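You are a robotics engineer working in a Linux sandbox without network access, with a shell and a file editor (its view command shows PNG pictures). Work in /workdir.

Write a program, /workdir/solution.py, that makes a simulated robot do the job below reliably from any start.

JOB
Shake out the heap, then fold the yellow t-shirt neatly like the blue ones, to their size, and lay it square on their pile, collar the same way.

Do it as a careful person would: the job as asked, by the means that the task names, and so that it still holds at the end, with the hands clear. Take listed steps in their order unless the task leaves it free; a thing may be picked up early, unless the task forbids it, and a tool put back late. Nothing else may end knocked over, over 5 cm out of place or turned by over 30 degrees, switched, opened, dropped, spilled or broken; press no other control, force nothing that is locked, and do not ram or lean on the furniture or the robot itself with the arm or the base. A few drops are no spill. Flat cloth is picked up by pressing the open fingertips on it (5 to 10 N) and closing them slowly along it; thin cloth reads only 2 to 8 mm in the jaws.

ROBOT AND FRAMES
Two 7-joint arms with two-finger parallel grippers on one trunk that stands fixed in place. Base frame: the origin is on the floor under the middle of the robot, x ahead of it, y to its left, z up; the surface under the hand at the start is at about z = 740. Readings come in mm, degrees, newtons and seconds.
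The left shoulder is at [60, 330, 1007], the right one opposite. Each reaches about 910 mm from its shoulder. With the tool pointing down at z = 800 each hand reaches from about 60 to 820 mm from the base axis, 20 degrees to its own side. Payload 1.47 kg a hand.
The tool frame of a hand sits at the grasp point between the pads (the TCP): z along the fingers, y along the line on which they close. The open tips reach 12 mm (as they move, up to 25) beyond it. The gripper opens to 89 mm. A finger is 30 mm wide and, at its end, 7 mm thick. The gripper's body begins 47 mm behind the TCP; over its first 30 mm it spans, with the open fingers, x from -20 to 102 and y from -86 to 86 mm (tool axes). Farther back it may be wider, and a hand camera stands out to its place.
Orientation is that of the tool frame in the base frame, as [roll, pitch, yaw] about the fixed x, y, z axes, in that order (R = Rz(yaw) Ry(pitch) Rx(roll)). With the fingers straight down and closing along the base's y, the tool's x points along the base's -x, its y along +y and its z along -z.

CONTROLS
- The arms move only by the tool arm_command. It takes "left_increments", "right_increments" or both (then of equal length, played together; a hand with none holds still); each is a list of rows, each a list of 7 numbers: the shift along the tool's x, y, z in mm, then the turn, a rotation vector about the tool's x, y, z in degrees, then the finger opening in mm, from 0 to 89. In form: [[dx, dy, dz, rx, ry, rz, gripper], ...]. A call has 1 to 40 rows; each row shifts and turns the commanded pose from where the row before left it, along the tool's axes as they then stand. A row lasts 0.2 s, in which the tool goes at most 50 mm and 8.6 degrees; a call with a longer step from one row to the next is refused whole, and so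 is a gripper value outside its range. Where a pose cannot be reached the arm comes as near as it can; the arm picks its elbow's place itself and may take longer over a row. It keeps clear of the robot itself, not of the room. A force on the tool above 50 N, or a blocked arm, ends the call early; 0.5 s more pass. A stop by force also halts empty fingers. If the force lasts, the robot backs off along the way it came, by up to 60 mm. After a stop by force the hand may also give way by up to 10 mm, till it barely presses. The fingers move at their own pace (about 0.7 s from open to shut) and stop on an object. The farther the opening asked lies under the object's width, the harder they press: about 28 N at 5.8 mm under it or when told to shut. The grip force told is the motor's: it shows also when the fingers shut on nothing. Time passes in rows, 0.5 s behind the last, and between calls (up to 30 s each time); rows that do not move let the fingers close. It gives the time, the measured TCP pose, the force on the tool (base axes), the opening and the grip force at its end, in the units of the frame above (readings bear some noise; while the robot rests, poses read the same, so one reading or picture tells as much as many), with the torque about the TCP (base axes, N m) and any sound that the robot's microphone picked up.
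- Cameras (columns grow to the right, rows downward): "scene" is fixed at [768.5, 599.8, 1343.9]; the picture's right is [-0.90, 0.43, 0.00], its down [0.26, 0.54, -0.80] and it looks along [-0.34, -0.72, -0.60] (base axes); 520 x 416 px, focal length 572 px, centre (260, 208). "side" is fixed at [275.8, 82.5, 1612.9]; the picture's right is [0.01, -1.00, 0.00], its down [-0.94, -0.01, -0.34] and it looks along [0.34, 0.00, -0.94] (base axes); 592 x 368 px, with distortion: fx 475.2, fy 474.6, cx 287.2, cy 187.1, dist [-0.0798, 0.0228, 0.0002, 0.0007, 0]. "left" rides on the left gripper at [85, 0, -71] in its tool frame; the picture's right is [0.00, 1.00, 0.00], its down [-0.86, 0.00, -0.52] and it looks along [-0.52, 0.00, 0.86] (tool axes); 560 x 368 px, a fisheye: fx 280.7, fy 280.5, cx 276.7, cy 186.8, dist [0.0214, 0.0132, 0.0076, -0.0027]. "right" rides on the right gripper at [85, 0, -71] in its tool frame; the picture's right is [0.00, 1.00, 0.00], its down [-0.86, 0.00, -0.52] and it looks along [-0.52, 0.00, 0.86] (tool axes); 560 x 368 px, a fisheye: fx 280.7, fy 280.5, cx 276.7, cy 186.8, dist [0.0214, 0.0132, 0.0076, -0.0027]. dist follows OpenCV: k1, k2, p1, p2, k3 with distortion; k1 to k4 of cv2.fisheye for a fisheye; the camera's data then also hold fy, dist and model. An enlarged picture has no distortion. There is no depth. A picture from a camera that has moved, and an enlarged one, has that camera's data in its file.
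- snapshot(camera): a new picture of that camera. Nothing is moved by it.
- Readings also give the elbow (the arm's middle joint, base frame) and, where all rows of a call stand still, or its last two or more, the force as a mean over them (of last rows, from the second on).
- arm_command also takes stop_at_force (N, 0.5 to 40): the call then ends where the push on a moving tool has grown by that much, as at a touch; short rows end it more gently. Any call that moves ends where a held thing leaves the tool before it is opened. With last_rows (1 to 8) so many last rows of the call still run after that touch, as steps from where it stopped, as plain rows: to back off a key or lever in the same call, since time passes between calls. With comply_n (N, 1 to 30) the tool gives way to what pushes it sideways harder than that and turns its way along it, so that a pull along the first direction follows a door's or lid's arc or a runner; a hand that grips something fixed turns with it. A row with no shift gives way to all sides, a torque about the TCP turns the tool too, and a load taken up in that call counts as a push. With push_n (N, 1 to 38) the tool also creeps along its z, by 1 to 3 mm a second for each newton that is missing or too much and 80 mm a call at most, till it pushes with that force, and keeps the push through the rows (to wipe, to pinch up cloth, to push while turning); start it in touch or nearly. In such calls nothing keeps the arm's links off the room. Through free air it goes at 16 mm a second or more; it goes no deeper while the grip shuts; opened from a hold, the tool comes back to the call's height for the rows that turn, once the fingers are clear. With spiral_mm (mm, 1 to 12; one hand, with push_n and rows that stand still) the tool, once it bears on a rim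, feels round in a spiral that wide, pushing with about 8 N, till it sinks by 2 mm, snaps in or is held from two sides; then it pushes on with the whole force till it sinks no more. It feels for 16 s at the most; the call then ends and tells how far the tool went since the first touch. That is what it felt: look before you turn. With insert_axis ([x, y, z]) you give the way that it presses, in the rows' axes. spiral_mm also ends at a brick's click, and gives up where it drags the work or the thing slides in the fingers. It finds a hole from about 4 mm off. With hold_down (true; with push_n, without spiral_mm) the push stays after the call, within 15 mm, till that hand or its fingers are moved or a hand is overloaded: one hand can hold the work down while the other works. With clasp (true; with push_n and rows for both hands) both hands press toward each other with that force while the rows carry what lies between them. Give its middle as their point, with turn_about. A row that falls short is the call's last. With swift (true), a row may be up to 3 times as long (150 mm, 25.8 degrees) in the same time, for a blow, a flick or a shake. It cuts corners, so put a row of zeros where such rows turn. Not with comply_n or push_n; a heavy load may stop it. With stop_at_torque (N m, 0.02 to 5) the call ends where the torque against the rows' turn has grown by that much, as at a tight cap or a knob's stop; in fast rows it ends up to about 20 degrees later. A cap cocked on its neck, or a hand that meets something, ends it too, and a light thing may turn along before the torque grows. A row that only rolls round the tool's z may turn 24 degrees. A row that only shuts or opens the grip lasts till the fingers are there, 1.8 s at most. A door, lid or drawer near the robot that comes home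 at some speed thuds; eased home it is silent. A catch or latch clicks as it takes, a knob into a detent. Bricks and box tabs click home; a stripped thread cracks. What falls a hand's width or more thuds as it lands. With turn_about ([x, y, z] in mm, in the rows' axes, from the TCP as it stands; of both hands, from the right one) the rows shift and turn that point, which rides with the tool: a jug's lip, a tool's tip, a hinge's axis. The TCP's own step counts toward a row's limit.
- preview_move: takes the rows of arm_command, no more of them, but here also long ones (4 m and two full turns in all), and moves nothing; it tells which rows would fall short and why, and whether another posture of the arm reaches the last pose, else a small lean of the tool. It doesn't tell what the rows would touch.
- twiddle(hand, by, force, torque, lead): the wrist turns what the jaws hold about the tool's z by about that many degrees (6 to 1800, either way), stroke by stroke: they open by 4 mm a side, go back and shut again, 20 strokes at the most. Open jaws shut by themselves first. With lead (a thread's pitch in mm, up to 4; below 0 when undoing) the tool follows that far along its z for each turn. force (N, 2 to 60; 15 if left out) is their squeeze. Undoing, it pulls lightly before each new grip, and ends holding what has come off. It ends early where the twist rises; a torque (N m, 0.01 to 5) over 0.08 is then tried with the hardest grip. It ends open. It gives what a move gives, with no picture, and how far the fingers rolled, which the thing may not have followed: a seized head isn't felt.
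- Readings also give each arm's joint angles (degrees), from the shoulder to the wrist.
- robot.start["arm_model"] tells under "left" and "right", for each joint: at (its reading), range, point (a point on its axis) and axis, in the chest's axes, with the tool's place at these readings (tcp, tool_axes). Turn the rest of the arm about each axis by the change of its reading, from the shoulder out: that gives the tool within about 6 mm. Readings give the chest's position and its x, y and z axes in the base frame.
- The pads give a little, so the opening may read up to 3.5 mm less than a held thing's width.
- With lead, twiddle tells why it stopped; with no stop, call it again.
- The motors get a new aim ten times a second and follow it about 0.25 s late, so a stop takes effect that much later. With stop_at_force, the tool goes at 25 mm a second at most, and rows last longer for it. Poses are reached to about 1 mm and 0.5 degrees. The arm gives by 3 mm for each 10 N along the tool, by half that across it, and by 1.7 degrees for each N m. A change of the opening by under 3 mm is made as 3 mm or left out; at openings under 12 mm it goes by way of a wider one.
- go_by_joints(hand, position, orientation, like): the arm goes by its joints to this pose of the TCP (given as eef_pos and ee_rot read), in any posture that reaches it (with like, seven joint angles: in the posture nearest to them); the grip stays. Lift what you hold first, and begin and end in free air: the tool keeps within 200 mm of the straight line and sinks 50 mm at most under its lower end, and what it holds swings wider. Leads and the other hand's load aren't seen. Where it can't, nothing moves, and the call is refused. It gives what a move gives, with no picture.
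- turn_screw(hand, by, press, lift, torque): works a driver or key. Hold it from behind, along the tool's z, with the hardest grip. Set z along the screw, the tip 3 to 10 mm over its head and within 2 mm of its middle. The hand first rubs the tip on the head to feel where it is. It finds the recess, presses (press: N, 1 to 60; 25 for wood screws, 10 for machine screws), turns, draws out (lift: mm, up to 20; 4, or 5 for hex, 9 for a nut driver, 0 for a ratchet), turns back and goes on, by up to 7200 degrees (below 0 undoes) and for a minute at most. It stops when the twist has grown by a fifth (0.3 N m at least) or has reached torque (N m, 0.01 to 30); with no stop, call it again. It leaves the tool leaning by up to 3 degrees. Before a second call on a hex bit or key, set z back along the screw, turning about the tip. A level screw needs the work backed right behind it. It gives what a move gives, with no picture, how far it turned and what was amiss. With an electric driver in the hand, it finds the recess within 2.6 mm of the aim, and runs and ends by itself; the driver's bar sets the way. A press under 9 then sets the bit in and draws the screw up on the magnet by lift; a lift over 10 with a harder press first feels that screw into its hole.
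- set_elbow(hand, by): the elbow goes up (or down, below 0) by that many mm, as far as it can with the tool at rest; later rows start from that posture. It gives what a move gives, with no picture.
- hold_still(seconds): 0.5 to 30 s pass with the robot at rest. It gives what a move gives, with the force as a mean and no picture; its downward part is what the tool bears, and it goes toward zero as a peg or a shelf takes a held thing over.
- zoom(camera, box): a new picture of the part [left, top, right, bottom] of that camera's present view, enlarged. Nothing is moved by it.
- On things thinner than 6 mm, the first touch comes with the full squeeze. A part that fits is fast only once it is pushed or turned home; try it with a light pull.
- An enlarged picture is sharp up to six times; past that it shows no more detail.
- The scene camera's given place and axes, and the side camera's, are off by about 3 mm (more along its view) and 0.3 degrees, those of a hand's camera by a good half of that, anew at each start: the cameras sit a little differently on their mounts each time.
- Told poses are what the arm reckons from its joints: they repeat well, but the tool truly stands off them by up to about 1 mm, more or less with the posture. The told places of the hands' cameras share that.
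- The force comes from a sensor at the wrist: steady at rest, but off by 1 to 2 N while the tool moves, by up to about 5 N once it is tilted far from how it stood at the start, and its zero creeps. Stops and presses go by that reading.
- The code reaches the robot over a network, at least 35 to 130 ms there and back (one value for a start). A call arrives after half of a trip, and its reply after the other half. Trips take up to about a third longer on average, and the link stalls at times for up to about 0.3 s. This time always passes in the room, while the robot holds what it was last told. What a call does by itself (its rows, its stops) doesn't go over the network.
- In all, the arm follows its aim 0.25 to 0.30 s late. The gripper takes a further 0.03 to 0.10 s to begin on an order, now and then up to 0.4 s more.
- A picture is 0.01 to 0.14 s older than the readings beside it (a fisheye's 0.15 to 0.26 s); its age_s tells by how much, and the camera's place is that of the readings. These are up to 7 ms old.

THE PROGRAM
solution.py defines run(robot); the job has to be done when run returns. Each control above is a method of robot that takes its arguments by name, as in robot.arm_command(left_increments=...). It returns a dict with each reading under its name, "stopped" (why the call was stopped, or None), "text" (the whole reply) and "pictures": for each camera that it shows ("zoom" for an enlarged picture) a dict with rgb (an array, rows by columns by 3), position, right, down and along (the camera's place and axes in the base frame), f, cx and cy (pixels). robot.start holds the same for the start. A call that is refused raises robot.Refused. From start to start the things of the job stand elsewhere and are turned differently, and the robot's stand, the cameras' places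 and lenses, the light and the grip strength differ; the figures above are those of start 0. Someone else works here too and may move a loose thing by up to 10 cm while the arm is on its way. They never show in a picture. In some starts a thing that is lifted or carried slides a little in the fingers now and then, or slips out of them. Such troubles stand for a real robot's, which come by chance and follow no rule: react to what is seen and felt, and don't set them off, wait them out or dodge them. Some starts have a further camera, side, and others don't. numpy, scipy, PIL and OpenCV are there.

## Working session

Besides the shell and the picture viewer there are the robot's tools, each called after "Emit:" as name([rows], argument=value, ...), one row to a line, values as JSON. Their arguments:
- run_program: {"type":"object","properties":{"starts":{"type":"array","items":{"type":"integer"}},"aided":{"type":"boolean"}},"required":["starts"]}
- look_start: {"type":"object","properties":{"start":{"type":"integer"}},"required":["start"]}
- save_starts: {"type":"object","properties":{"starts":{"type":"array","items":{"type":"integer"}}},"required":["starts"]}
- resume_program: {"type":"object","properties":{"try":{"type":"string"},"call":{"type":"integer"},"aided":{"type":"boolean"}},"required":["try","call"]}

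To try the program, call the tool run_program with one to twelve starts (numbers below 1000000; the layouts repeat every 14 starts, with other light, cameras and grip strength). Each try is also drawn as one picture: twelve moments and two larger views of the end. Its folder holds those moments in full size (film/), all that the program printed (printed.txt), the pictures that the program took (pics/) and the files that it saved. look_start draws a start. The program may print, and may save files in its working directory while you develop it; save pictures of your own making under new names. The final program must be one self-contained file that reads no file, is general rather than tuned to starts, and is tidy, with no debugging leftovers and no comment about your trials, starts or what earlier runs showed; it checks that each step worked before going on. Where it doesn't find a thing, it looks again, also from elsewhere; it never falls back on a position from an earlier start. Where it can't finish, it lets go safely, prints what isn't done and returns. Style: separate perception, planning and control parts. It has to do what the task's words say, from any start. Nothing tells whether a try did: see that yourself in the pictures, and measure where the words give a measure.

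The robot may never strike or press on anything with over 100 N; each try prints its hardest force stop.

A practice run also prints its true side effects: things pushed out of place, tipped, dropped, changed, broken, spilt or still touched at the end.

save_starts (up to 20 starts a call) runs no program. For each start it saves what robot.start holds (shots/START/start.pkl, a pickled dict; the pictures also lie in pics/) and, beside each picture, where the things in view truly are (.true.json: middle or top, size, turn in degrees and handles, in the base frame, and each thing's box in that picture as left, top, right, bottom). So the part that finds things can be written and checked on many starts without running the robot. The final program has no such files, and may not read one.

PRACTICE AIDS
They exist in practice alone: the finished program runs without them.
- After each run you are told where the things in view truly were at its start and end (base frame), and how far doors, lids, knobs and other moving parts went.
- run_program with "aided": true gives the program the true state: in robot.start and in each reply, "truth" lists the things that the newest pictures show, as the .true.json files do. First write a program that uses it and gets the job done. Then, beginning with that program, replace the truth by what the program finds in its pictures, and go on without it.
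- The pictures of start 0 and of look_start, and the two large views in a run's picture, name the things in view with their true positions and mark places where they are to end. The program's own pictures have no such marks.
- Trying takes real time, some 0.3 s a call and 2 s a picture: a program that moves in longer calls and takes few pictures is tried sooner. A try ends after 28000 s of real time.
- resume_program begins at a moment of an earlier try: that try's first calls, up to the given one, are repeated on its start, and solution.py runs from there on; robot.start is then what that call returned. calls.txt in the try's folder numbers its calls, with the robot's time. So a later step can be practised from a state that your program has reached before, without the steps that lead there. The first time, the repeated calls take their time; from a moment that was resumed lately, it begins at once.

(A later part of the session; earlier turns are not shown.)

```bash
cd /workdir; cat src/a_head.py src/b_camera.py
```

```text
"""Shake out the yellow t-shirt, fold it like the blue ones and lay it on their pile.

The shirt is shaken out and spread, front up, on a free lane of the table. Its sides and then its lower
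half are tucked under. The folded shirt is slid behind the pile's collar end and drawn onto the pile by
its fold; where that place is out of reach, the pile's board is pulled nearer and pushed back afterwards.

Lengths are in mm, angles in degrees, forces in N, places in the robot's base frame.
"""
from collections import namedtuple

import cv2
import numpy as np
from scipy import ndimage
from scipy.spatial import cKDTree
from scipy.spatial.transform import Rotation

HANDS = ("left", "right")
SIDE = {"left": 1, "right": -1}
OTHER = {"left": "right", "right": "left"}
SHOULDER = {"left": np.array([60.0, 330.0, 1007.0]), "right": np.array([60.0, -330.0, 1007.0])}
TABLE_Z = 740.0
BOARD_HEIGHT = 8.0
OPEN = 89.0
RELEASE = 24.0  # the opening that lets cloth go
TIP = 25.0  # the shut fingers end this far beyond the TCP
FINGER_WIDTH = 30.0
EMPTY = 0.8  # shut fingers that read less hold no cloth


class Setback(Exception):
    """A step did not come out as planned."""


def unit(v):
    v = np.asarray(v, float)
    return v / max(np.linalg.norm(v), 1e-9)


def heading(v):
    return float(np.degrees(np.arctan2(v[1], v[0])))


def toward(angle):
    return np.array([np.cos(np.radians(angle)), np.sin(np.radians(angle))])


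def wrap(angle, period=360.0):
    return (angle + period / 2) % period - period / 2


def across(v):
    return np.array([-v[1], v[0]])


def above(xy, height):
    return np.array([xy[0], xy[1], TABLE_Z + height])


class Frame(namedtuple("Frame", "origin up")):
    """Axes on the table: v runs along `up`, which points to a garment's collar, and u to the left of it."""

    def world(self, uv):
        uv = np.asarray(uv, float)
        return self.origin + uv[..., :1] * across(self.up) + uv[..., 1:] * self.up

    def local(self, xy):
        return (np.asarray(xy, float) - self.origin) @ np.array([across(self.up), self.up]).T

    def direction(self, uv):
        return self.world(unit(uv)) - self.origin

    def shifted(self, uv):
        return Frame(self.world(uv), self.up)

    def turn_to(self, other):
        return wrap(heading(other.up) - heading(self.up))


class Box(namedtuple("Box", "frame width length")):
    """A rectangle on the table, with its frame at the middle."""

    def corners(self):
        return self.frame.world(np.array([[1, 1], [1, -1], [-1, -1], [-1, 1]]) * [self.width / 2, self.length / 2])

    def end(self, sign):
        """The middle of the collar's end (sign 1) or of the other."""
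        return self.frame.world((0, sign * self.length / 2))



# ---------------------------------------------------------------------------------------------
# Perception
# ---------------------------------------------------------------------------------------------

class View:
    """A picture of a hand's camera (fisheye or enlarged) with the camera's geometry."""

    def __init__(self, picture, gripper=()):
        self.rgb = np.asarray(picture["rgb"])
        self.position = np.asarray(picture["position"], float)
        self.axes = np.array([picture["right"], picture["down"], picture["along"]], float)
        self.focal = np.array([picture["f"], picture.get("fy", picture["f"])], float)
        self.centre = np.array([picture["cx"], picture["cy"]], float)
        self.fisheye = np.asarray(picture["dist"], float) if picture.get("model") == "fisheye" else None
        self.clear = np.ones(self.rgb.shape[:2], np.uint8)
        for corners in gripper:
            outline = np.clip(self.project(corners), -5000, 5000).astype(np.int32)
            cv2.fillConvexPoly(self.clear, cv2.convexHull(outline), 0)

    def project(self, points):
        local = (np.asarray(points, float) - self.position) @ self.axes.T
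        if self.fisheye is None:
            scale = 1 / np.maximum(local[..., 2], 1e-3)
        else:
            radius = np.maximum(np.hypot(local[..., 0], local[..., 1]), 1e-9)
            angle = np.arctan2(radius, local[..., 2])
            square = np.minimum(angle, 1.4) ** 2
            scale = angle * (1 + square * np.polyval(self.fisheye[::-1], square)) / radius
        return local[..., :2] * scale[..., None] * self.focal + self.centre


class Chart:
    """What some views show of a level plane, as a map whose rows go along x and columns along y."""

    def __init__(self, views, height=3.0, corner=(200.0, -480.0), size=(860, 1300), step=2.0):
        self.views, self.corner, self.step = views, np.asarray(corner, float), step
        x, y = np.meshgrid(*(c + np.arange(0, s, step) for c, s in zip(corner, size)), indexing="ij")
        self.xy = np.stack([x, y], -1)
        points = np.stack([x, y, np.full_like(x, TABLE_Z + height)], -1)
        self.rgb = np.zeros(x.shape + (3,), np.float32)
        nearest, self.source = np.full(x.shape, np.inf), np.zeros(x.shape, np.uint8)
        for index, view in enumerate(views):
            pixels = view.project(points).astype(np.float32)
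            distance = np.linalg.norm(self.xy - view.position[:2], axis=-1)
            better = (cv2.remap(view.clear, pixels, None, cv2.INTER_NEAREST) > 0) & (distance < nearest)
            self.rgb[better] = cv2.remap(view.rgb, pixels, None, cv2.INTER_LINEAR)[better]
            nearest[better], self.source[better] = distance[better], index
        self.seen = np.isfinite(nearest)
        level = np.log(cv2.GaussianBlur(self.rgb, (0, 0), 0.7) + 4)
        self.light = level[..., 1]
        warm, yellow = level[..., 0] - level[..., 1], level[..., 1] - level[..., 2]
        self.green = self.seen & (warm < 0.03) & (yellow > 0.1) & (self.light > 3.2)
        mat = [np.median(c[self.green]) for c in (warm, yellow)] if self.green.sum() > 500 else (-0.15, 0.28)
        self.warm, self.yellow = warm - mat[0], yellow - mat[1]  # colours as they differ from the mat's

    def blob(self, mask, least=1500.0):
        """The largest patch of a mask with its holes filled, or None if under `least` square mm."""
        mask = cv2.morphologyEx((mask & self.seen).astype(np.uint8), cv2.MORPH_OPEN, np.ones((3, 3), np.uint8))
        count, labels, stats, _ = cv2.connectedComponentsWithStats(mask)
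        if count < 2 or stats[1:, cv2.CC_STAT_AREA].max() * self.step ** 2 < least:
            return None
        return ndimage.binary_fill_holes(labels == 1 + np.argmax(stats[1:, cv2.CC_STAT_AREA]))

    def shirt(self):
        yellow = (self.yellow > 0.42) & (self.warm > 0.15) & (self.yellow > self.warm - 0.05)
        return self.blob(cv2.morphologyEx(yellow.astype(np.uint8), cv2.MORPH_CLOSE, np.ones((3, 3), np.uint8)) > 0)

    def blue(self, least=8000.0):
        return self.blob((self.yellow < -0.3) & (self.warm < 0.13), least)

    def board(self, middle, near_edge):
        """The white board that lies round this place, with the part of it that is covered."""
        near = (np.linalg.norm(self.xy - middle, axis=-1) < 240) & (self.xy[..., 0] > near_edge + 8)
        patch = self.blob(ndimage.binary_opening(near & ~self.green, np.ones((5, 5))))
        if patch is None:
            return None
        white = patch & (self.warm > 0.13) & (self.yellow < np.minimum(self.warm - 0.2, 0.05))
        white = ndimage.binary_opening(white, np.ones((3, 3)))
        return hull_of(white) if white.sum() * self.step ** 2 > 3000 else None

    def print_up(self, mask):
        """Whether the red print on the shirt's front shows."""
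        return (hull_of(mask) & (self.warm > 0.95)).sum() * self.step ** 2 > 600

    def table_corner(self):
        """x of the mat's near edge and y of its right edge."""
        mat = self.blob(self.green)
        near = self.xy[np.argmax(mat, axis=0), 0, 0][mat.sum(axis=0) > 40]
        right = self.xy[0, np.argmax(mat, axis=1), 1][mat.sum(axis=1) > 40]
        return np.percentile(near, 20), np.percentile(right, 20)

    def heart(self, mask):
        """The point that lies deepest inside a patch."""
        return self.xy[np.unravel_index(np.argmax(ndimage.distance_transform_edt(mask)), mask.shape)]

    def outline(self, mask):
        contours, _ = cv2.findContours(mask.astype(np.uint8), cv2.RETR_EXTERNAL, cv2.CHAIN_APPROX_NONE)
        return self.corner + self.step * max(contours, key=len)[:, 0, ::-1]

    def sample(self, values, xy):
        index = np.moveaxis((np.asarray(xy, float) - self.corner) / self.step, -1, 0)
        return ndimage.map_coordinates(values.astype(np.float32), index, order=1, mode="nearest")


def hull_of(mask):
    points = cv2.convexHull(np.argwhere(mask)[:, ::-1].astype(np.int32))
    return cv2.fillConvexPoly(np.zeros(mask.shape, np.uint8), points, 1) > 0


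Tip = namedtuple("Tip", "point inward bluntness")


def way_in(chart, mask, point, radius):
    """For a point on the cloth's outline: the direction that leads from it into the cloth."""
    cloth = chart.xy[mask]
    return unit(cloth[np.linalg.norm(cloth - point, axis=1) < radius].mean(axis=0) - point)


def tips(chart, mask, radius=45.0):
    """The corners that stick out of the cloth's outline."""
    outline = chart.outline(mask)
    in_view = chart.sample(ndimage.binary_erosion(chart.seen, iterations=6), outline) > 0.5
    reach = int(radius / chart.step)
    disc = cv2.getStructuringElement(cv2.MORPH_ELLIPSE, (2 * reach + 1,) * 2).astype(np.float32)
    blunt = chart.sample(cv2.filter2D(mask.astype(np.float32), -1, disc / disc.sum()), outline)
    blunt = ndimage.gaussian_filter1d(blunt, 1.5, mode="wrap")
    sharpest = (blunt == ndimage.minimum_filter1d(blunt, reach + 1, mode="wrap")) & (blunt < 0.46)
    return [Tip(outline[i], way_in(chart, mask, outline[i], radius), blunt[i]) for i in np.flatnonzero(sharpest & in_view)]
```

```bash
cd /workdir; cat src/b2_pattern.py src/b3_box.py
```

```text
# One half of a t-shirt that lies flat: u runs across it from the middle, v up from the hem.
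PATTERN = {"hem": (160, 0), "armpit": (158, 242), "underarm": (196, 236), "cuff": (238, 316),
           "shoulder": (157, 370), "neck": (50, 418), "nape": (20, 406)}
HALF_WIDTH, LENGTH = PATTERN["hem"][0], PATTERN["neck"][1]


def shoulder_line(u):
    """v of the shirt's upper edge."""
    return float(np.interp(u, *zip(PATTERN["neck"], PATTERN["shoulder"])))


def pattern_of(folded=(), at=0.0):
    """The shirt's outline, with these sides (1, -1) folded under at that distance from the middle."""
    narrow = [(at, 0), (at, shoulder_line(at)), PATTERN["neck"], PATTERN["nape"]]
    left, right = (np.array(narrow if side in folded else list(PATTERN.values()), float) for side in (1, -1))
    return np.vstack([left, right[::-1] * [-1, 1]])


def resample(loop, spacing, smooth=0.0):
    """Evenly spaced points of a closed line, with their outward normals."""
    closed = np.vstack([loop, loop[:1]])
    length = np.r_[0, np.cumsum(np.linalg.norm(np.diff(closed, axis=0), axis=1))]
    stations = np.linspace(0, length[-1], max(8, int(length[-1] / spacing)), endpoint=False)
    points = np.column_stack([np.interp(stations, length, closed[:, k]) for k in (0, 1)])
    soft = ndimage.gaussian_filter1d(points, smooth, axis=0, mode="wrap") if smooth else points
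    tangents = np.roll(soft, -1, axis=0) - np.roll(soft, 1, axis=0)
    turning = np.sign(cv2.contourArea(points.astype(np.float32), oriented=True))
    normals = turning * tangents[:, ::-1] * [1, -1]
    return points, normals / np.maximum(np.linalg.norm(normals, axis=1, keepdims=True), 1e-9)


class Match:
    """The pose in which a pattern's outline agrees best with the cloth's, and where it agrees."""

    def __init__(self, chart, mask, pattern, guess=None, about=None):
        self.chart, self.mask, self.pattern = chart, mask, pattern
        self.uv, self.uv_normals = resample(pattern, 10.0, 0.6)
        self.edge, self.normals = resample(chart.outline(mask), 5.0, 1.5)
        self.tree = cKDTree(np.hstack([self.edge, 22 * self.normals]))
        self.cloth = chart.xy[::4, ::4][mask[::4, ::4]]
        self.area = mask.sum() * chart.step ** 2
        self.frame = max(map(self.refined, [guess] if guess else self.voted(about)), key=self.rating)
        self.misses, self.partners = self.pairs(self.frame)
        self.merit = self.rating(self.frame)

    def voted(self, about, keep=14, cell=12.0):
        """Likely poses: at each turn, edge points that face the same way vote for a shift."""
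        edge, normals = self.edge[::2], self.normals[::2]
        low, cells = edge.mean(axis=0) - 30 * cell, 60
        peaks = []
        for angle in range(0, 360, 5) if about is None else heading(about) + np.arange(-25, 26, 5):
            turned = Frame(np.zeros(2), toward(angle))
            i, j = np.nonzero(turned.world(self.uv_normals) @ normals.T > 0.95)
            middles = edge[j] - turned.world(self.uv[i] - [0, LENGTH / 2])
            index = np.clip(((middles - low) / cell).astype(int), 0, cells - 1)
            once = np.unique((i * cells + index[:, 0]) * cells + index[:, 1]) % cells ** 2
            votes = cv2.blur(np.bincount(once, minlength=cells ** 2).reshape(cells, cells).astype(np.float32), (2, 2))
            best = np.unravel_index(np.argmax(votes), votes.shape)
            peaks.append((votes[best], Frame(low + cell * np.array(best) - turned.up * LENGTH / 2, turned.up)))
        heights = np.array([votes for votes, _ in peaks])
        order = np.argsort(-heights * (heights == ndimage.maximum_filter1d(heights, 3, mode="wrap")), kind="stable")
        return [peaks[k][1] for k in order[:keep]]

    def pairs(self, frame):
        """For each point of the pattern: how far it misses the cloth's edge, and the edge point nearest to it."""
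        return self.tree.query(np.hstack([frame.world(self.uv), 22 * (frame.world(self.uv_normals) - frame.origin)]))

    def refined(self, frame):
        for tolerance in (30, 25, 20, 16, 13, 11, 10, 10):
            misses, nearest = self.pairs(frame)
            weights = 1 / (1 + (misses / tolerance) ** 4)
            points, normals = frame.world(self.uv), self.normals[nearest]
            pivot = np.average(points, axis=0, weights=weights)
            arms = (points - pivot) / 200
            rows = np.column_stack([normals, arms[:, 0] * normals[:, 1] - arms[:, 1] * normals[:, 0]])
            errors = np.sum((self.edge[nearest] - points) * normals, axis=1)
            step = np.linalg.solve((rows.T * weights) @ rows + 0.3 * np.eye(3), (rows.T * weights) @ errors)
            offset = frame.origin - pivot
            frame = Frame(frame.origin + step[:2] + step[2] / 200 * across(offset),
                          toward(heading(frame.up) + np.degrees(step[2] / 200)))
        return frame

    def overhang(self, frame, margin=8.0):
        """The share of the cloth that lies outside the pattern."""
        polygon = self.pattern.astype(np.float32)
        return np.mean([cv2.pointPolygonTest(polygon, tuple(p), True) < -margin for p in frame.local(self.cloth)[::3]])

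    def rating(self, frame):
        return np.mean(1 / (1 + (self.pairs(frame)[0] / 11) ** 4)) - 1.5 * self.overhang(frame)

    def agreement(self, uv, radius, tolerance=15.0):
        """The share of the pattern's outline round a place along which the cloth's edge runs."""
        return float(np.mean(self.misses[np.linalg.norm(self.uv - uv, axis=1) < radius] < tolerance))

    def edge_at(self, uv):
        """The point of the cloth's edge that answers to this point of the pattern's."""
        return self.edge[self.partners[np.argmin(np.linalg.norm(self.uv - uv, axis=1))]]

    def nearest(self, point):
        return self.edge[np.argmin(np.linalg.norm(self.edge - point, axis=1))]

    def hem_corner(self, side):
        """The point of the cloth's edge, near the pattern's corner, that lies farthest out."""
        off = np.linalg.norm(self.edge - self.frame.world((side * HALF_WIDTH, 0)), axis=1)
        near = self.edge[off < max(70.0, off.min() + 20)]
        return near[np.argmax(near @ self.frame.direction((side, -1)))]

    def half_width(self, side, v):
        """How far out the cloth's edge runs on this side, that far up from the hem."""
        edge = self.frame.local(self.edge) * [side, 1]
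        near = edge[(edge[:, 0] > 40) & (abs(edge[:, 1] - v) < 18)]
        return float(np.median(near[:, 0])) if len(near) else 0.0

    def stray(self, side, at):
        """How far the cloth's edge strays, at the most, from a fold along this side, which may taper toward the hem."""
        u, v = self.frame.local(self.edge).T
        off = np.maximum(side * u - at, at - side * u - np.interp(v, (0, LENGTH), (28, 6)))
        return float(np.max(off, where=(side * u > 0) & (v > 30) & (v < shoulder_line(at) - 22), initial=0))

    def centred(self):
        """The frame, turned and shifted so that it runs midway between the cloth's two sides."""
        heights = np.arange(40, 350, 30)
        middles = [(self.half_width(1, v) - self.half_width(-1, v)) / 2 for v in heights]
        slope, offset = np.polyfit(heights, middles, 1)
        return Frame(self.frame.world((offset, 0)), self.frame.direction((slope, 1)))

    def creased(self):
        """The area of the creases on the shirt's body, away from its seams and its print."""
        u, v = np.moveaxis(abs(self.frame.local(self.chart.xy)), -1, 0)
        body = (v > 28) & (v < 335) & np.where(v < 205, u < 135, (u > 70) & (u < 95))
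        return (creases(self.chart, self.mask) & body).sum() * self.chart.step ** 2


def box_of(chart, mask, up):
    """The rectangle that a patch's edges follow, with its axis near `up`."""
    outline, normals = resample(chart.outline(mask), 3.0, 4.0)
    angles = np.degrees(np.arctan2(normals[:, 1], normals[:, 0]))
    axis = np.degrees(np.angle(np.exp(4j * np.radians(angles)).sum())) / 4
    for _ in range(3):
        off = wrap(angles - axis, 90)
        axis += np.average(off, weights=np.exp(-(off / 10) ** 2))
    frame = Frame(np.zeros(2), toward(heading(up) + wrap(axis - heading(up), 90)))
    low, high = np.percentile(frame.local(outline), (1.5, 98.5), axis=0)
    return Box(frame.shifted((low + high) / 2), *(high - low))


def collar_of(chart, mask, within=True):
    """The deepest point of the notch that the collar leaves in a folded shirt's outline."""
    depth = ndimage.distance_transform_edt(hull_of(mask)) * (~mask & within)
    return chart.xy[depth >= depth.max() - 1].mean(axis=0)


def folded_box(chart, mask):
    """The rectangle round a folded shirt, with its axis toward the collar."""
    return box_of(chart, mask, collar_of(chart, mask) - chart.xy[mask].mean(axis=0))


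Pile = namedtuple("Pile", "top board")


def pile_in(view, height, near_edge):
    """The boxes of the pile's top shirt and of its board, or None if they don't show."""
    chart, base = Chart([view], height - 16), Chart([view], BOARD_HEIGHT)
    blue = chart.blue()
    board = None if blue is None else base.board(chart.xy[blue].mean(axis=0), near_edge)
    if board is None:
        return None
    top = folded_box(chart, blue)
    D.boxes(base, "pile", top, box_of(base, board, top.frame.up))  # dbg
    return Pile(top, box_of(base, board, top.frame.up))


def creases(chart, mask):
    """Where the plain yellow parts of a patch show the shading of a crease."""
    plain = mask & (abs(chart.warm - 0.45) < 0.2) & (chart.yellow > 0.55)
    plain &= ndimage.maximum_filter(chart.source, 3) == ndimage.minimum_filter(chart.source, 3)
    shading = cv2.GaussianBlur(chart.light, (0, 0), 1.0) - cv2.GaussianBlur(chart.light, (0, 0), 2.5)
    return ndimage.binary_erosion(plain, iterations=5) & (abs(shading) > 0.025)


def protrusion(chart, mask, box):
    """How far anything sticks out of a folded shirt's sides and of its fold."""
    u, v = box.frame.local(chart.outline(mask)).T
    edges = [(side * u, abs(v) < box.length / 2 - 30) for side in (1, -1)] + [(-v, abs(u) < box.width / 2 - 20)]
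    return max(out.max() - np.median(out[along & (out > 0)]) for out, along in edges)


def flaws(chart, mask, box, model, slack=0.0):
    """What keeps the shirt in this box from being folded as neatly as the model."""
    collar = box.frame.local(collar_of(chart, mask, box.frame.local(chart.xy)[..., 1] > box.length / 2 - 24))
    D.log("NEAT", box.frame.origin, heading(box.frame.up), "size", box.width, box.length, "model", model.width, model.length, "out", protrusion(chart, mask, box), "fill", mask.sum() * chart.step ** 2 / (box.width * box.length), "collar", collar, "creases", creases(chart, mask).sum() * 4)  # dbg
    checks = {
        "its size is off": max(abs(box.width - model.width - 5), abs(box.length - model.length - 5)) > 17 + 0.6 * slack,
        "a part sticks out": protrusion(chart, mask, box) > 9 + 0.5 * slack,
        "it is not square": mask.sum() * chart.step ** 2 < (0.88 - slack / 400) * box.width * box.length,
        "its collar does not show in the middle": abs(collar[0]) > 15 + 0.7 * slack or not chart.print_up(mask)}
    return [flaw for flaw, found in checks.items() if found]


def misfit(box, model):
    """How far a folded shirt's edges lie, at the most, from those of the model under it."""
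    corners = model.frame.local(box.corners())
    return float(abs(abs(np.array([corners.min(axis=0), corners.max(axis=0)])) - np.array(model[1:]) / 2 - 3).max())


def near_end(chart, box):
    """v, in the box's frame, of the blue shirt's fold, of which only a part needs to show; None if too little does."""
    blue = chart.blue(600.0)
    if blue is None:
        return None
    u, v = box.frame.local(chart.xy[blue]).T
    strips = [v[abs(u - middle) < 5] for middle in range(-65, 66, 10)]
    ends = [strip.min() for strip in strips if len(strip) > 20]
    return float(np.percentile(ends, 35)) if len(ends) > 2 else None


def uncovered(chart, box):
    """How far blue cloth shows beyond the edges of a box."""
    blue = ndimage.binary_opening(chart.seen & (chart.yellow < -0.3) & (chart.warm < 0.13), np.ones((3, 3)))
    beyond = np.max(abs(box.frame.local(chart.xy[blue])) - [box.width / 2, box.length / 2], axis=1)
    return float(np.max(beyond, where=beyond < 150, initial=0))
```

```bash
cd /workdir; sed -n 1,270p src/c_plan.py
```

```text
# ---------------------------------------------------------------------------------------------
# Planning: the arms' geometry
# ---------------------------------------------------------------------------------------------

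# yaw: where the tool's x (the camera's side) points; lean: the fingers' tilt from straight down, as a level vector
Pose = namedtuple("Pose", "position yaw lean grip")
UPPER_ARM, FOREARM, WRIST_OFFSET, HAND_LENGTH = 297.0, 352.0, 76.0, 246.0
NEAREST, REACH = 170.0, 628.0  # from the shoulder to the wrist, with the elbow neither shut nor straight
HAND_BALLS = np.array([[0, 0, 0, 28], [0, 32, -60, 40], [0, -32, -60, 40], [85, 0, -71, 32], [45, 0, -105, 38],
                       [0, 0, -120, 52], [0, 0, -185, 52], [0, 0, -250, 58]], float)


def fingers(lean):
    angle = np.radians(np.hypot(*lean))
    return np.append(np.sin(angle) * unit(lean), -np.cos(angle))


def finger_length(opening):
    """How far the fingertips reach beyond the TCP."""
    return np.interp(opening, (0, 40, 50, 64, OPEN), (TIP, 23.6, 22, 19.5, 12))


def orientation(yaw, lean):
    c, s = toward(yaw)
    return cv2.Rodrigues(np.radians([lean[1], -lean[0], 0.0]))[0] @ np.array([[c, s, 0], [s, -c, 0], [0, 0, -1]])


def bearing(hand, position):
    return heading(np.asarray(position[:2]) - SHOULDER[hand][:2])


def easy_yaw(hand, position, yaw):
    """Among yaw and its repeats, the one nearest to the middle of the wrist's range."""
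    middle = bearing(hand, position)
    return middle + wrap(yaw - middle)


def wrist(hand, pose):
    """The wrist's place, from the shoulder."""
    along = fingers(pose.lean)
    flange = pose.position - HAND_LENGTH * along - SHOULDER[hand]
    return flange - WRIST_OFFSET * unit(flange - (flange @ along) * along)


def strain(hand, pose):
    """Zero for a comfortable pose; grows as the arm has to stretch or to fold up, or the wrist to twist."""
    span, twist = np.linalg.norm(wrist(hand, pose)), abs(pose.yaw - bearing(hand, pose.position))
    return 8 * max(0, span - REACH) + 2 * max(0, NEAREST - span) + max(0, twist - 115) + 6 * max(0, twist - 145)


def hand_balls(pose):
    """Balls (x, y, z, radius) that cover a hand."""
    return np.column_stack([pose.position + HAND_BALLS[:, :3] @ orientation(pose.yaw, pose.lean).T, HAND_BALLS[:, 3]])


def balls(hand, pose, forearm=None):
    """Balls that cover the hand and the forearm; if that isn't given, the elbow points up."""
    if forearm is None:
        joint = wrist(hand, pose)
        line, length = unit(joint), min(np.linalg.norm(joint), UPPER_ARM + FOREARM)
        along = (UPPER_ARM ** 2 - FOREARM ** 2 + length ** 2) / (2 * length)
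        elbow = along * line + np.sqrt(max(UPPER_ARM ** 2 - along ** 2, 0)) * unit([0, 0, 1] - line[2] * line)
        forearm = SHOULDER[hand] + [joint, elbow]
    return np.vstack([hand_balls(pose), np.column_stack([np.linspace(*forearm, 5), np.linspace(62, 70, 5)])])


def clearance(one, other):
    """The least gap between two arms' balls, over the moments (last axis but two) of a move."""
    one, other = one[..., :, None, :], other[..., None, :, :]
    return (np.linalg.norm(one[..., :3] - other[..., :3], axis=-1) - one[..., 3] - other[..., 3]).min(axis=(-1, -2, -3))


def between(a, b, step=48.0, turn=8.3):
    """How many steps it takes from one pose to another."""
    swing = 1.12 * np.hypot(b.yaw - a.yaw, np.linalg.norm(b.lean - a.lean))
    return int(np.ceil(max(1, np.linalg.norm(b.position - a.position) / step, swing / turn)))


def steps(a, b, count):
    return [Pose(*(p + share * (q - p) for p, q in zip(a, b)))._replace(grip=b.grip)
            for share in np.arange(1, count + 1) / count]


class Chain:
    """An arm's joints. Along a path they turn as little as they can, so the posture can be foreseen."""

    def __init__(self, start, hand):
        model, chest = start["arm_model"][hand], np.array(start["chest axes"], float)
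        self.hand, self.at = hand, np.array(model["at"], float)
        self.points = start["chest position"] + np.array(model["point"]) @ chest
        self.axes = np.array([unit(axis) for axis in np.array(model["axis"]) @ chest])
        self.tcp = start["chest position"] + np.array(model["tcp"]) @ chest
        self.tool = (np.array(model["tool_axes"]) @ chest).T
        self.limits = np.array(model["range"], float).T
        self.limits[0, [3, 5]] = 26, 4  # neither a straight elbow nor a straight wrist

    def forward(self, angles):
        turn, shift, points, axes = np.eye(3), np.zeros(3), [], []
        for point, axis, angle in zip(self.points, self.axes, np.radians(angles - self.at)):
            points.append(turn @ point + shift)
            axes.append(turn @ axis)
            turn = turn @ cv2.Rodrigues(axis * angle)[0]
            shift = points[-1] - turn @ point
        return turn @ self.tcp + shift, turn @ self.tool, np.array(points), np.array(axes)

    def follow(self, angles, pose):
        """The joint angles at a pose near the present one, and the joints' places."""
        for _ in range(3):
            tcp, tool, points, axes = self.forward(angles)
            error = np.r_[pose.position - tcp, 200 * cv2.Rodrigues(orientation(pose.yaw, pose.lean) @ tool.T)[0].ravel()]
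            jacobian = np.vstack([np.cross(axes, tcp - points).T, 200 * axes.T])
            angles = angles + np.degrees(jacobian.T @ np.linalg.solve(jacobian @ jacobian.T + 400 * np.eye(6), error))
        return angles, points

    def foresee(self, angles, pose, goals):
        """(the least room in degrees that the joints keep, the balls at each goal) along a route."""
        room, shapes = np.inf, []
        for goal in goals:
            for pose in steps(pose, goal, between(pose, goal, 70.0, 20.0)):
                angles, points = self.follow(angles, pose)
                room = min(room, np.min(angles - self.limits[0]), np.min(self.limits[1] - angles))
            shapes.append(balls(self.hand, goal, points[[5, 3]]))
        return room, np.array(shapes)


def easy_posture(hand, pose):
    """Joint angles with the elbow up, from which the arm can reach out in any direction."""
    return [30.0, 5.0, -15.0, 90.0, 0.0, 80.0, float(SIDE[hand] * (pose.yaw - bearing(hand, pose.position)))]


def reaching(hand, tip, yaw, lean=(0.0, 0.0), grip=0.0):
    """The pose with the fingertips there, leaning as much farther from the shoulder as reaching takes."""
    outward, tried = toward(bearing(hand, tip)), []
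    for extra in range(0, 75, 3):
        tilt = lean + extra * outward
        tried.append(Pose(tip - TIP * fingers(tilt), yaw, tilt, grip))
        if np.linalg.norm(wrist(hand, tried[-1])) <= REACH:
            return tried[-1]
    return min(tried, key=lambda pose: np.linalg.norm(wrist(hand, pose)))


def standing(hand, point, height, yaw, opening, least_tilt=0):
    """The pose with both open fingertips at this height, leaning about their closing line as far as reaching takes."""
    camera_up = toward(yaw) @ toward(bearing(hand, point)) > 0
    for tilt in range(least_tilt, 46 if camera_up else 21, 2):
        lean = (tilt if camera_up else -tilt) * toward(yaw)
        tip = above(point, height + FINGER_WIDTH / 2 * np.sin(np.radians(tilt)))
        pose = Pose(tip - finger_length(opening) * fingers(lean), yaw, lean, opening)
        if np.linalg.norm(wrist(hand, pose)) <= REACH:
            break
    return pose


def raised(pose, height):
    return pose._replace(position=pose.position + [0, 0, height])


def looking(hand, camera, yaw):
    """The pose in which the hand's camera, at that place, has a clear view of what lies under it."""
    lean = 17 * toward(yaw)
    axes = orientation(yaw, lean)
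    return reaching(hand, camera + axes @ ([0, 0, TIP] - HAND_BALLS[3, :3]), yaw, lean, OPEN)


def parked(hand):
    return reaching(hand, np.array([330.0, 480 * SIDE[hand], 1100]), -40.0 * SIDE[hand], grip=OPEN)


# ---------------------------------------------------------------------------------------------
# Planning: pinches and the ways that the hands go with them
# ---------------------------------------------------------------------------------------------

# The fingers meet at `point`. With sweep 1 the finger that `closing` points to stays put, and the other comes to it.
# A slant (degrees) raises that finger, for thick cloth.
Grasp = namedtuple("Grasp", "point closing opening sweep thickness cost slant", defaults=[0.0])
# hover, touch, shut: the poses of the pinch; route: the poses that follow it
Plan = namedtuple("Plan", "cost grasp hover touch shut route")


def tip_grasps(tip):
    return [Grasp(tip.point + 22 * tip.inward, across(tip.inward), 64.0, 0.0, 6.0, 0.0)]


def edge_grasps(edge, inward, depth):
    """Pinches that sweep an edge, with all its layers, against the finger that stands on the cloth."""
    return [Grasp(edge + depth * inward, toward(heading(inward) + angle), depth + 12, 1.0, 3.0,
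                  0.5 * abs(angle) + 0.03 * angle ** 2) for angle in (0, 15, -15, 30, -30, 50, -50)]


def ridge_grasps(point, outward, thickness):
    """Pinches that raise a ridge through the point, and leave the cloth on its inner side in place."""
    return [Grasp(point - 20 * outward, toward(heading(-outward) + angle), 40.0, 1.0, thickness, 0.1 * angle ** 2)
            for angle in (0, 12, -12, 24, -24)]


def fold_grasps(packet):
    """Pinches that scoop up the middle of a folded shirt's fold."""
    up = packet.frame.up
    return [Grasp(packet.end(-1) + 30 * up, up, 42.0, 1.0, 4.0, slant, slant) for slant in range(12, 40, 3)]


def closing_shift(grasp):
    """How the hand moves while its fingers close, so that the lower fingertip stays on the table."""
    drop = max(0.0, grasp.opening / 2 * np.sin(np.radians(grasp.slant)) - grasp.thickness / 2)
    return np.append(grasp.sweep * grasp.opening / 2 * grasp.closing, -drop)


def pinch_plans(hand, grasps):
    """The ways for one hand to make one of these pinches."""
    for grasp in grasps:
        for side in (90, -90):
            yaw = easy_yaw(hand, grasp.point, heading(grasp.closing) + side)
            for tilt in (0, 10, -10, 20, -20, 30, 40):
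                lean = tilt * toward(yaw) + grasp.slant * grasp.closing
                corner = FINGER_WIDTH / 2 * np.sin(np.radians(tilt))
                tip = above(grasp.point + 0.6 * corner * toward(yaw), grasp.thickness + abs(corner))
                shut = Pose(tip - TIP * fingers(lean), yaw, lean, 0.0)
                start = tip - closing_shift(grasp)
                touch = Pose(start - (finger_length(grasp.opening) + 2) * fingers(lean), yaw, lean, grasp.opening)
                hover = touch._replace(position=touch.position - 60 * fingers(lean))
                cost = grasp.cost + 0.4 * abs(tilt) + 0.015 * tilt ** 2 + max(strain(hand, pose) for pose in (hover, touch, shut))
                yield Plan(cost, grasp, hover, touch, shut, [])


def with_routes(hand, grasps, routes, keep=40):
    """Pinch plans, cheapest first, each completed by the (cost, poses) that routes(hand, plan) offers."""
    plans = sorted(pinch_plans(hand, grasps), key=lambda plan: plan.cost)[:keep]
    plans = [plan._replace(cost=plan.cost + cost + max((strain(hand, pose) for pose in poses), default=0), route=poses)
             for plan in plans if plan.cost < plans[0].cost + 120 for cost, poses in routes(hand, plan)]
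    return sorted(plans, key=lambda plan: plan.cost)


def poses_of(plan):
    return [plan.hover, plan.touch, plan.shut, *plan.route]


def best_plans(options, foresee, margin=15.0):
    """(cost, {hand: plan}) for the cheapest plans that the joints can follow and that keep the arms apart."""
    costs = [np.array([plan.cost for plan in plans]) for plans in options.values()]
    shapes = [np.array([[balls(hand, pose) for pose in poses_of(plan)] for plan in plans], np.float32)
              for hand, plans in options.items()]
    crowding, checked = {}, set()
    while True:
        totals = costs[0] if len(costs) == 1 else costs[0][:, None] + costs[1]
        for row, extra in crowding.items():
            totals[row] += extra
        best = np.unravel_index(np.argmin(totals), totals.shape)
        if len(best) == 2 and best[0] not in crowding:
            crowding[best[0]] = 4 * np.maximum(0, margin - clearance(shapes[0][best[0]], shapes[1]))
        elif len(checked) > 60 or checked >= set(enumerate(best)):
            return float(totals[best]), {hand: options[hand][k] for hand, k in zip(options, best)}
        else:
            for (which, k), hand in zip(enumerate(best), options):
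                if (which, k) not in checked:
                    checked.add((which, k))
                    room, shapes[which][k] = foresee(hand, poses_of(options[hand][k]))
                    costs[which][k] += min(400, 10 * max(0, 14 - room))
                    crowding.pop(best[0], None)


def one_handed(hand, grasps, routes, foresee):
    return best_plans({hand: with_routes(hand, grasps, routes)}, foresee)[1]


def two_handed(one, other, routes, foresee):
    """The best plans for taking both sets of grasps, whichever hand takes which.

    routes(left's point, right's point) gives the function that offers the ways on from there.
```

```bash
cd /workdir; sed -n 271,520p src/c_plan.py
```

```text
    """
    results = []
    for left, right in ((one, other), (other, one)):
        if left[0].point[1] > right[0].point[1] - 130:
            ways = routes(left[0].point, right[0].point)
            options = {"left": with_routes("left", left, ways), "right": with_routes("right", right, ways)}
            results.append(best_plans(options, foresee))
    D.log("costs", [r[0] for r in results])  # dbg
    return min(results, key=lambda result: result[0])[1]


def letting_go(hand, pose, away):
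    """Poses that open the fingers and draw them off the cloth in the direction `away`."""
    tip = pose.position + TIP * fingers(pose.lean)
    return [pose._replace(grip=RELEASE),
            reaching(hand, tip + np.append(30 * away, 16), pose.yaw, pose.lean, RELEASE),
            reaching(hand, tip + np.append(38 * away, 80), pose.yaw, pose.lean / 2, RELEASE)]


def side_tuck(beyond):
    """(outward, height, share of the lean) that lift a fold line till its flap hangs free, and lay it on the flap."""
    return [(-52, 68, 0.0), (-138, 150, 0.0), (-85, 80, 0.6), (beyond / 3 - 35, 34, 0.9), (beyond, 14, 1.0)]


# The same for the lower half, which stays on the table so that its flaps cannot spring open.
HALF_TUCK = [(-47, 63, 0.0), (-135, 150, 0.0), (-46, 140, 0.3), (25, 102, 0.6), (70, 49, 0.9), (90, 22, 1.0)]


def tuck_routes(outward, stations, tension):
    """Routes along a tuck's stations, on which each hand draws outward along the fold by `tension`.

    The fingers lean so that the flap points under the cloth; the less they can, the farther they trail it at the end.
    """
    def for_points(left, right):
        def routes(hand, plan):
            apart = SIDE[hand] * unit(left - right)
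            sideways = plan.shut.lean - (plan.shut.lean @ outward) * outward
            for tilt, dodge in ((32, 0), (32, 16), (20, 0), (20, 16), (8, 0), (8, 16), (0, 0)):
                last = (max(stations[-1][0], 4 + 0.4 * (32 - tilt)), *stations[-1][1:])
                poses = [reaching(hand, above(plan.grasp.point + along * outward + (2 + tension * (1 - share)) * apart, rise),
                                  plan.shut.yaw, sideways - share * (tilt * outward + dodge * apart))
                         for along, rise, share in [*stations[:-1], last]]
                yield 0.7 * (32 + poses[-1].lean @ outward) + 0.3 * dodge, poses + letting_go(hand, poses[-1], outward)
        return routes
    return for_points


def holding(hand, lane, yaw, span, along, height, tilt=0.0):
    """One hand's pose when both hold the cloth stretched across the lane."""
    return reaching(hand, above(lane.world([SIDE[hand] * span / 2, along]), height), yaw, tilt * lane.up)


def fling(hang, end):
    """(along, height, tilt, rows) of a swing that throws hanging cloth out, lands it at its farthest and trails it back."""
    far = end + hang + 41
    return [(far - 275, hang + 60, 8, None), (far, hang + 70, 8, 4), (far - 5, hang + 70, 8, 1), (far - 45, hang - 90, 8, 2),
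            (end + 215, 140, 12, 7), (end + 85, 50, 18, 5), (end, 14, min(24, 10 + 0.4 * end), 4)]


def draw_on(hang, end):
    """The same for lowering the cloth before the table's edge and drawing it onto the table."""
    return [(60, hang + 60, 0, None), (-55, hang + 60, 0, 5), (-55, hang - 70, 0, 4), (60, hang - 170, 0, 5),
            (end - 190, 120, 0, 5), (end - 80, 50, -8, 5), (end, 14, -16, 4)]


def laying(hand, lane, yaw, span, stations):
    poses = [holding(hand, lane, yaw, span, *station[:3]) for station in stations]
    return poses + letting_go(hand, poses[-1], np.sign(stations[-1][0] - stations[-2][0]) * lane.up)


def spread_routes(lane, stations):
    """Routes that lift cloth by two points till it hangs free over the lane, then lay it down."""
    def for_points(left, right):
        span, turn = np.linalg.norm(left - right), wrap(heading(across(lane.up)) - heading(left - right))

        def routes(hand, plan):
            yaw = plan.shut.yaw + turn
            along, height = stations[0][:2]
            halfway = Frame(((left + right) / 2 + lane.world([0, along])) / 2, toward(heading(lane.up) - turn / 2))
            for share in (1.0, 0.5):
                leaning = [(*station[:2], share * station[2]) for station in stations]
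                yield 0.3 * abs(turn) + 25 * (1 - share), [
                    reaching(hand, above(plan.grasp.point, 110), plan.shut.yaw, plan.shut.lean),
                    holding(hand, halfway, yaw - turn / 2, span, 0, height / 2 + 60), *laying(hand, lane, yaw, span, leaning)]
        return routes
    return for_points


def lift_routes(hand, plan):
    return [(0.3 * abs(plan.shut.yaw + 70 * SIDE[hand]), [reaching(hand, above(plan.grasp.point, 150), plan.shut.yaw)])]


# ---------------------------------------------------------------------------------------------
# Planning: the steps of the job
# ---------------------------------------------------------------------------------------------

HEM_FLAP = 71.0  # a narrower flap springs open
STAGE_GAP = 42.0  # room for a finger between the board and the folded shirt behind it
STAGE_REACH = 775.0  # the farthest from its shoulder that a hand presses the folded shirt


def choose_lane(near_edge, right_edge, board):
    """The frame of the strip of table in which the shirt is spread: as nearly ahead as the room allows."""
    room = PATTERN["cuff"][0] + 7
    y = max(right_edge + room, min(0.0, board.corners()[:, 1].min() - room))
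    return Frame(np.array([near_edge + 23, y]), np.array([1.0, 0.0]))


def next_hold(match, done, slack):
    """After the holds in `done`: "shake", "shoulders" or "hem", or None if the shirt lies flat, front up."""
    last = done[-1]
    shoulders = [match.agreement((side * 110, shoulder_line(110)), 40) for side in (1, -1)]
    hem, sides = (min(match.agreement((side * HALF_WIDTH, v), 60, 15 + slack) for side in (1, -1)) for v in (0, 170))
    smooth = hem > 0.4 and sides > 0.8 and match.creased() < 1700 + 200 * slack
    upper = min(shoulders) > 0.8 and match.agreement((0, 410), 75) > 0.7
    D.log("STATE", last, "merit", match.merit, "shoulders", shoulders, "hem", hem, "sides", sides, "collar", match.agreement((0, 410), 75), "creased", match.creased(), "front", match.chart.print_up(match.mask), "up", heading(match.frame.up), match.frame.origin, "area", match.area)  # dbg
    if last == "hem" and smooth and upper and match.chart.print_up(match.mask):
        return None
    if "shake" not in done[-7:] or done[-2:] == ["other", "other"]:
        return "shake"
    if last == "shoulders":
        return "hem" if match.area > 95000 else "shake"
    if last == "hem" and match.merit > 0.3:
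        return "hem" if smooth and done[-2:] != ["hem", "hem"] else "shoulders"
    if match.area > 85000 and hem >= 0.5 and match.merit > 0.2:
        return "hem"
    return "shoulders" if match.merit > 0.3 and min(shoulders) >= 0.5 else "shake"


def spread_plan(match, hold, lane, foresee):
    """(plans, stations, the way that the collar will point) for spreading the shirt, held by its shoulders or its hem."""
    frame = match.frame
    if hold == "shoulders":
        depth, inward, collar = 30.0, -frame.up, lane.up
        edges = [match.edge_at((side * 120, shoulder_line(120))) for side in (1, -1)]
        hang = shoulder_line(120) - depth
        stations = draw_on(hang, hang + 25)
    else:
        depth, inward, hang = 24.0, frame.up, LENGTH - 24.0
        edges = [match.nearest(match.hem_corner(side) + 25 * frame.direction((-side, 0))) for side in (1, -1)]
        flung = match.chart.print_up(match.mask) == (frame.up @ lane.up > 0)  # which way brings the front on top
        stations, collar = (fling(hang, depth + 10), lane.up) if flung else (draw_on(hang, hang + 15), -lane.up)
    grasps = [edge_grasps(edge, inward, depth) for edge in edges]
    return two_handed(*grasps, spread_routes(lane, stations), foresee), stations, collar


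def side_plan(match, side, at, beyond, foresee):
    """Plans that tuck a side under. At the hem, the fold runs so far inward that the flap is wide enough to stay put."""
    frame, outward = match.frame, match.frame.direction((side, 0))
    inner = np.clip(match.half_width(side, 40) - HEM_FLAP, at - 21, at - 3)
    hem = frame.local(match.nearest(frame.world((side * inner, 0))))[1]
    points = frame.world([(side * inner, hem + 22), (side * (at - 1), shoulder_line(at) - 24)])
    D.log("INNER", match.half_width(side, 40), inner)  # dbg
    grasps = [ridge_grasps(point, outward, 4.0) for point in points]
    return two_handed(*grasps, tuck_routes(outward, side_tuck(beyond), 4.0), foresee)


def half_plan(strip, model, foresee):
    points = strip.world([(side * (model.width / 2 - 22), LENGTH - model.length - 2) for side in (1, -1)])
    grasps = [ridge_grasps(point, -strip.up, 8.0) for point in points]
    return two_handed(*grasps, tuck_routes(-strip.up, HALF_TUCK, 0.0), foresee)


def stage_of(pile, packet):
    """Where the folded shirt waits to be drawn onto the pile: in line with it, behind its collar's end."""
    frame = pile.top.frame
    return frame.shifted((0, frame.local(pile.board.corners())[:, 1].max() + STAGE_GAP + packet.length / 2))


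def pull_needed(hand, board, frames, near_edge):
    """How far the board has to come along its axis, staying on the table, for these frames behind it to be in reach."""
    way, places = -board.frame.up, np.array([frame.origin for frame in frames])
    for pull in range(0, 400, 5):
        distances = np.linalg.norm(places + pull * way - SHOULDER[hand][:2], axis=1)
        fits = distances[-1] <= STAGE_REACH and distances.max() <= STAGE_REACH + 20 and (places + pull * way)[-1, 0] > near_edge + 120
        cramped = np.linalg.norm(board.end(-1) + pull * way - SHOULDER[hand][:2]) < 315
        if fits or cramped or (board.corners() + pull * way)[:, 0].min() < near_edge + 15:
            return float(pull)
    return 0.0


def shove_poses(hand, board, distance):
    """(hover, set down, pushed, backed off): the sides of the open fingers push a board along its axis."""
    sign = np.sign(distance)
    way, edge = sign * board.frame.up, board.end(-sign)
    camera_ahead = way @ toward(bearing(hand, edge)) > 0
    yaw = easy_yaw(hand, edge, heading(way if camera_ahead else -way))
    lead = 6.0 if camera_ahead else FINGER_WIDTH / 2  # from the fingertips' middle to where they touch
    down, pushed, clear = (standing(hand, edge + along * way, 3.0, yaw, 70.0, 18 * camera_ahead)
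                           for along in (-27, abs(distance) - lead, abs(distance) - 27))
    return raised(down, 95), down, pushed, raised(clear, 10)


def way_to_stage(pile, packet):
    """The frames through which the folded shirt is slid round the board; it is first turned where there is room."""
    frame, stage = pile.top.frame, stage_of(pile, packet)
    u, v = frame.local(packet.frame.origin)
    side, behind = np.sign(u), frame.local(stage.origin)[1]
    beside = (side * frame.local(pile.board.corners())[:, 0]).max() + 14
    if v > behind - 45:
        return [stage]
    room = beside + np.hypot(packet.width, packet.length) / 2
    if abs(packet.frame.turn_to(frame)) > (45 if abs(u) > room else 12):
        return [frame.shifted((side * max(abs(u), room), v))]
    return [frame.shifted((side * (beside + packet.width / 2), behind - 30)), stage]


def slide_poses(hand, start, frames, height, foresee):
    """The poses in which the open fingers, pressed on the middle of a folded shirt, take it through the frames."""
    turns = np.cumsum([a.turn_to(b) for a, b in zip([start, *frames], frames)])
    parts = [(start.origin, 0.0), *zip((frame.origin for frame in frames), turns)]
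    parts = [parts[0]] + [(a + share * (b - a), s + share * (t - s)) for (a, s), (b, t) in zip(parts, parts[1:]) for share in (0.5, 1)]

    def cost(poses):
        effort = max(strain(hand, pose) + np.linalg.norm(pose.lean) for pose in poses)
        return effort + 0.1 * max(abs(pose.yaw - bearing(hand, pose.position)) for pose in poses)
    ways = sorted(([standing(hand, point, height, bearing(hand, start.origin) + twist + turn, 80.0) for point, turn in parts]
                   for twist in range(-140, 141, 10)), key=cost)
    return min(ways[:6], key=lambda poses: cost(poses) + 10 * max(0, 14 - foresee(hand, [raised(poses[0], 70), *poses])[0]))


def staged(pile, packet):
    u, v = stage_of(pile, packet).local(packet.frame.origin)
    return abs(u) < 22 and -10 < v < 25 and abs(packet.frame.turn_to(pile.top.frame)) < 9


def stack_routes(packet, top, height):
    """Routes that draw a folded shirt by its fold over the pile's collar end and lay the fold down at the other."""
    frame, turn = top.frame, packet.frame.turn_to(top.frame)
    end = 21 - packet.length / 2
    stations = [(top.length / 2, 62), (30, 62), (end + 45, 46), (end, 38), (end, 24)]

    def routes(hand, plan):
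        point, yaw = plan.grasp.point, plan.shut.yaw
        for tilt in (20, 10, 0):
            poses = [reaching(hand, above(point, 50), yaw, plan.shut.lean),
                     reaching(hand, above(point - 12 * frame.up, height + 38), yaw + turn, tilt * frame.up)]
            poses += [reaching(hand, above(frame.world((0, v)), height + rise), yaw + turn, tilt * frame.up) for v, rise in stations]
            yield 20 - tilt, poses + letting_go(hand, poses[-1], -frame.up)
    return routes


def pat_poses(hand, top, height):
    """The poses in which the shut fingers press the folds of the shirt on the pile, along its sides and its end."""
    side, end = top.width / 2 - 20, top.length / 2 - 24
    rim = [(side, v) for v in np.linspace(0.7 * end, -end, 4)] + [(side / 3, -end)]
    points = top.frame.world(rim + [(-u, v) for u, v in rim[::-1]])
    yaw = easy_yaw(hand, top.frame.origin, heading(top.frame.up))
    return [reaching(hand, above(point, height + 11), yaw) for point in points]
```

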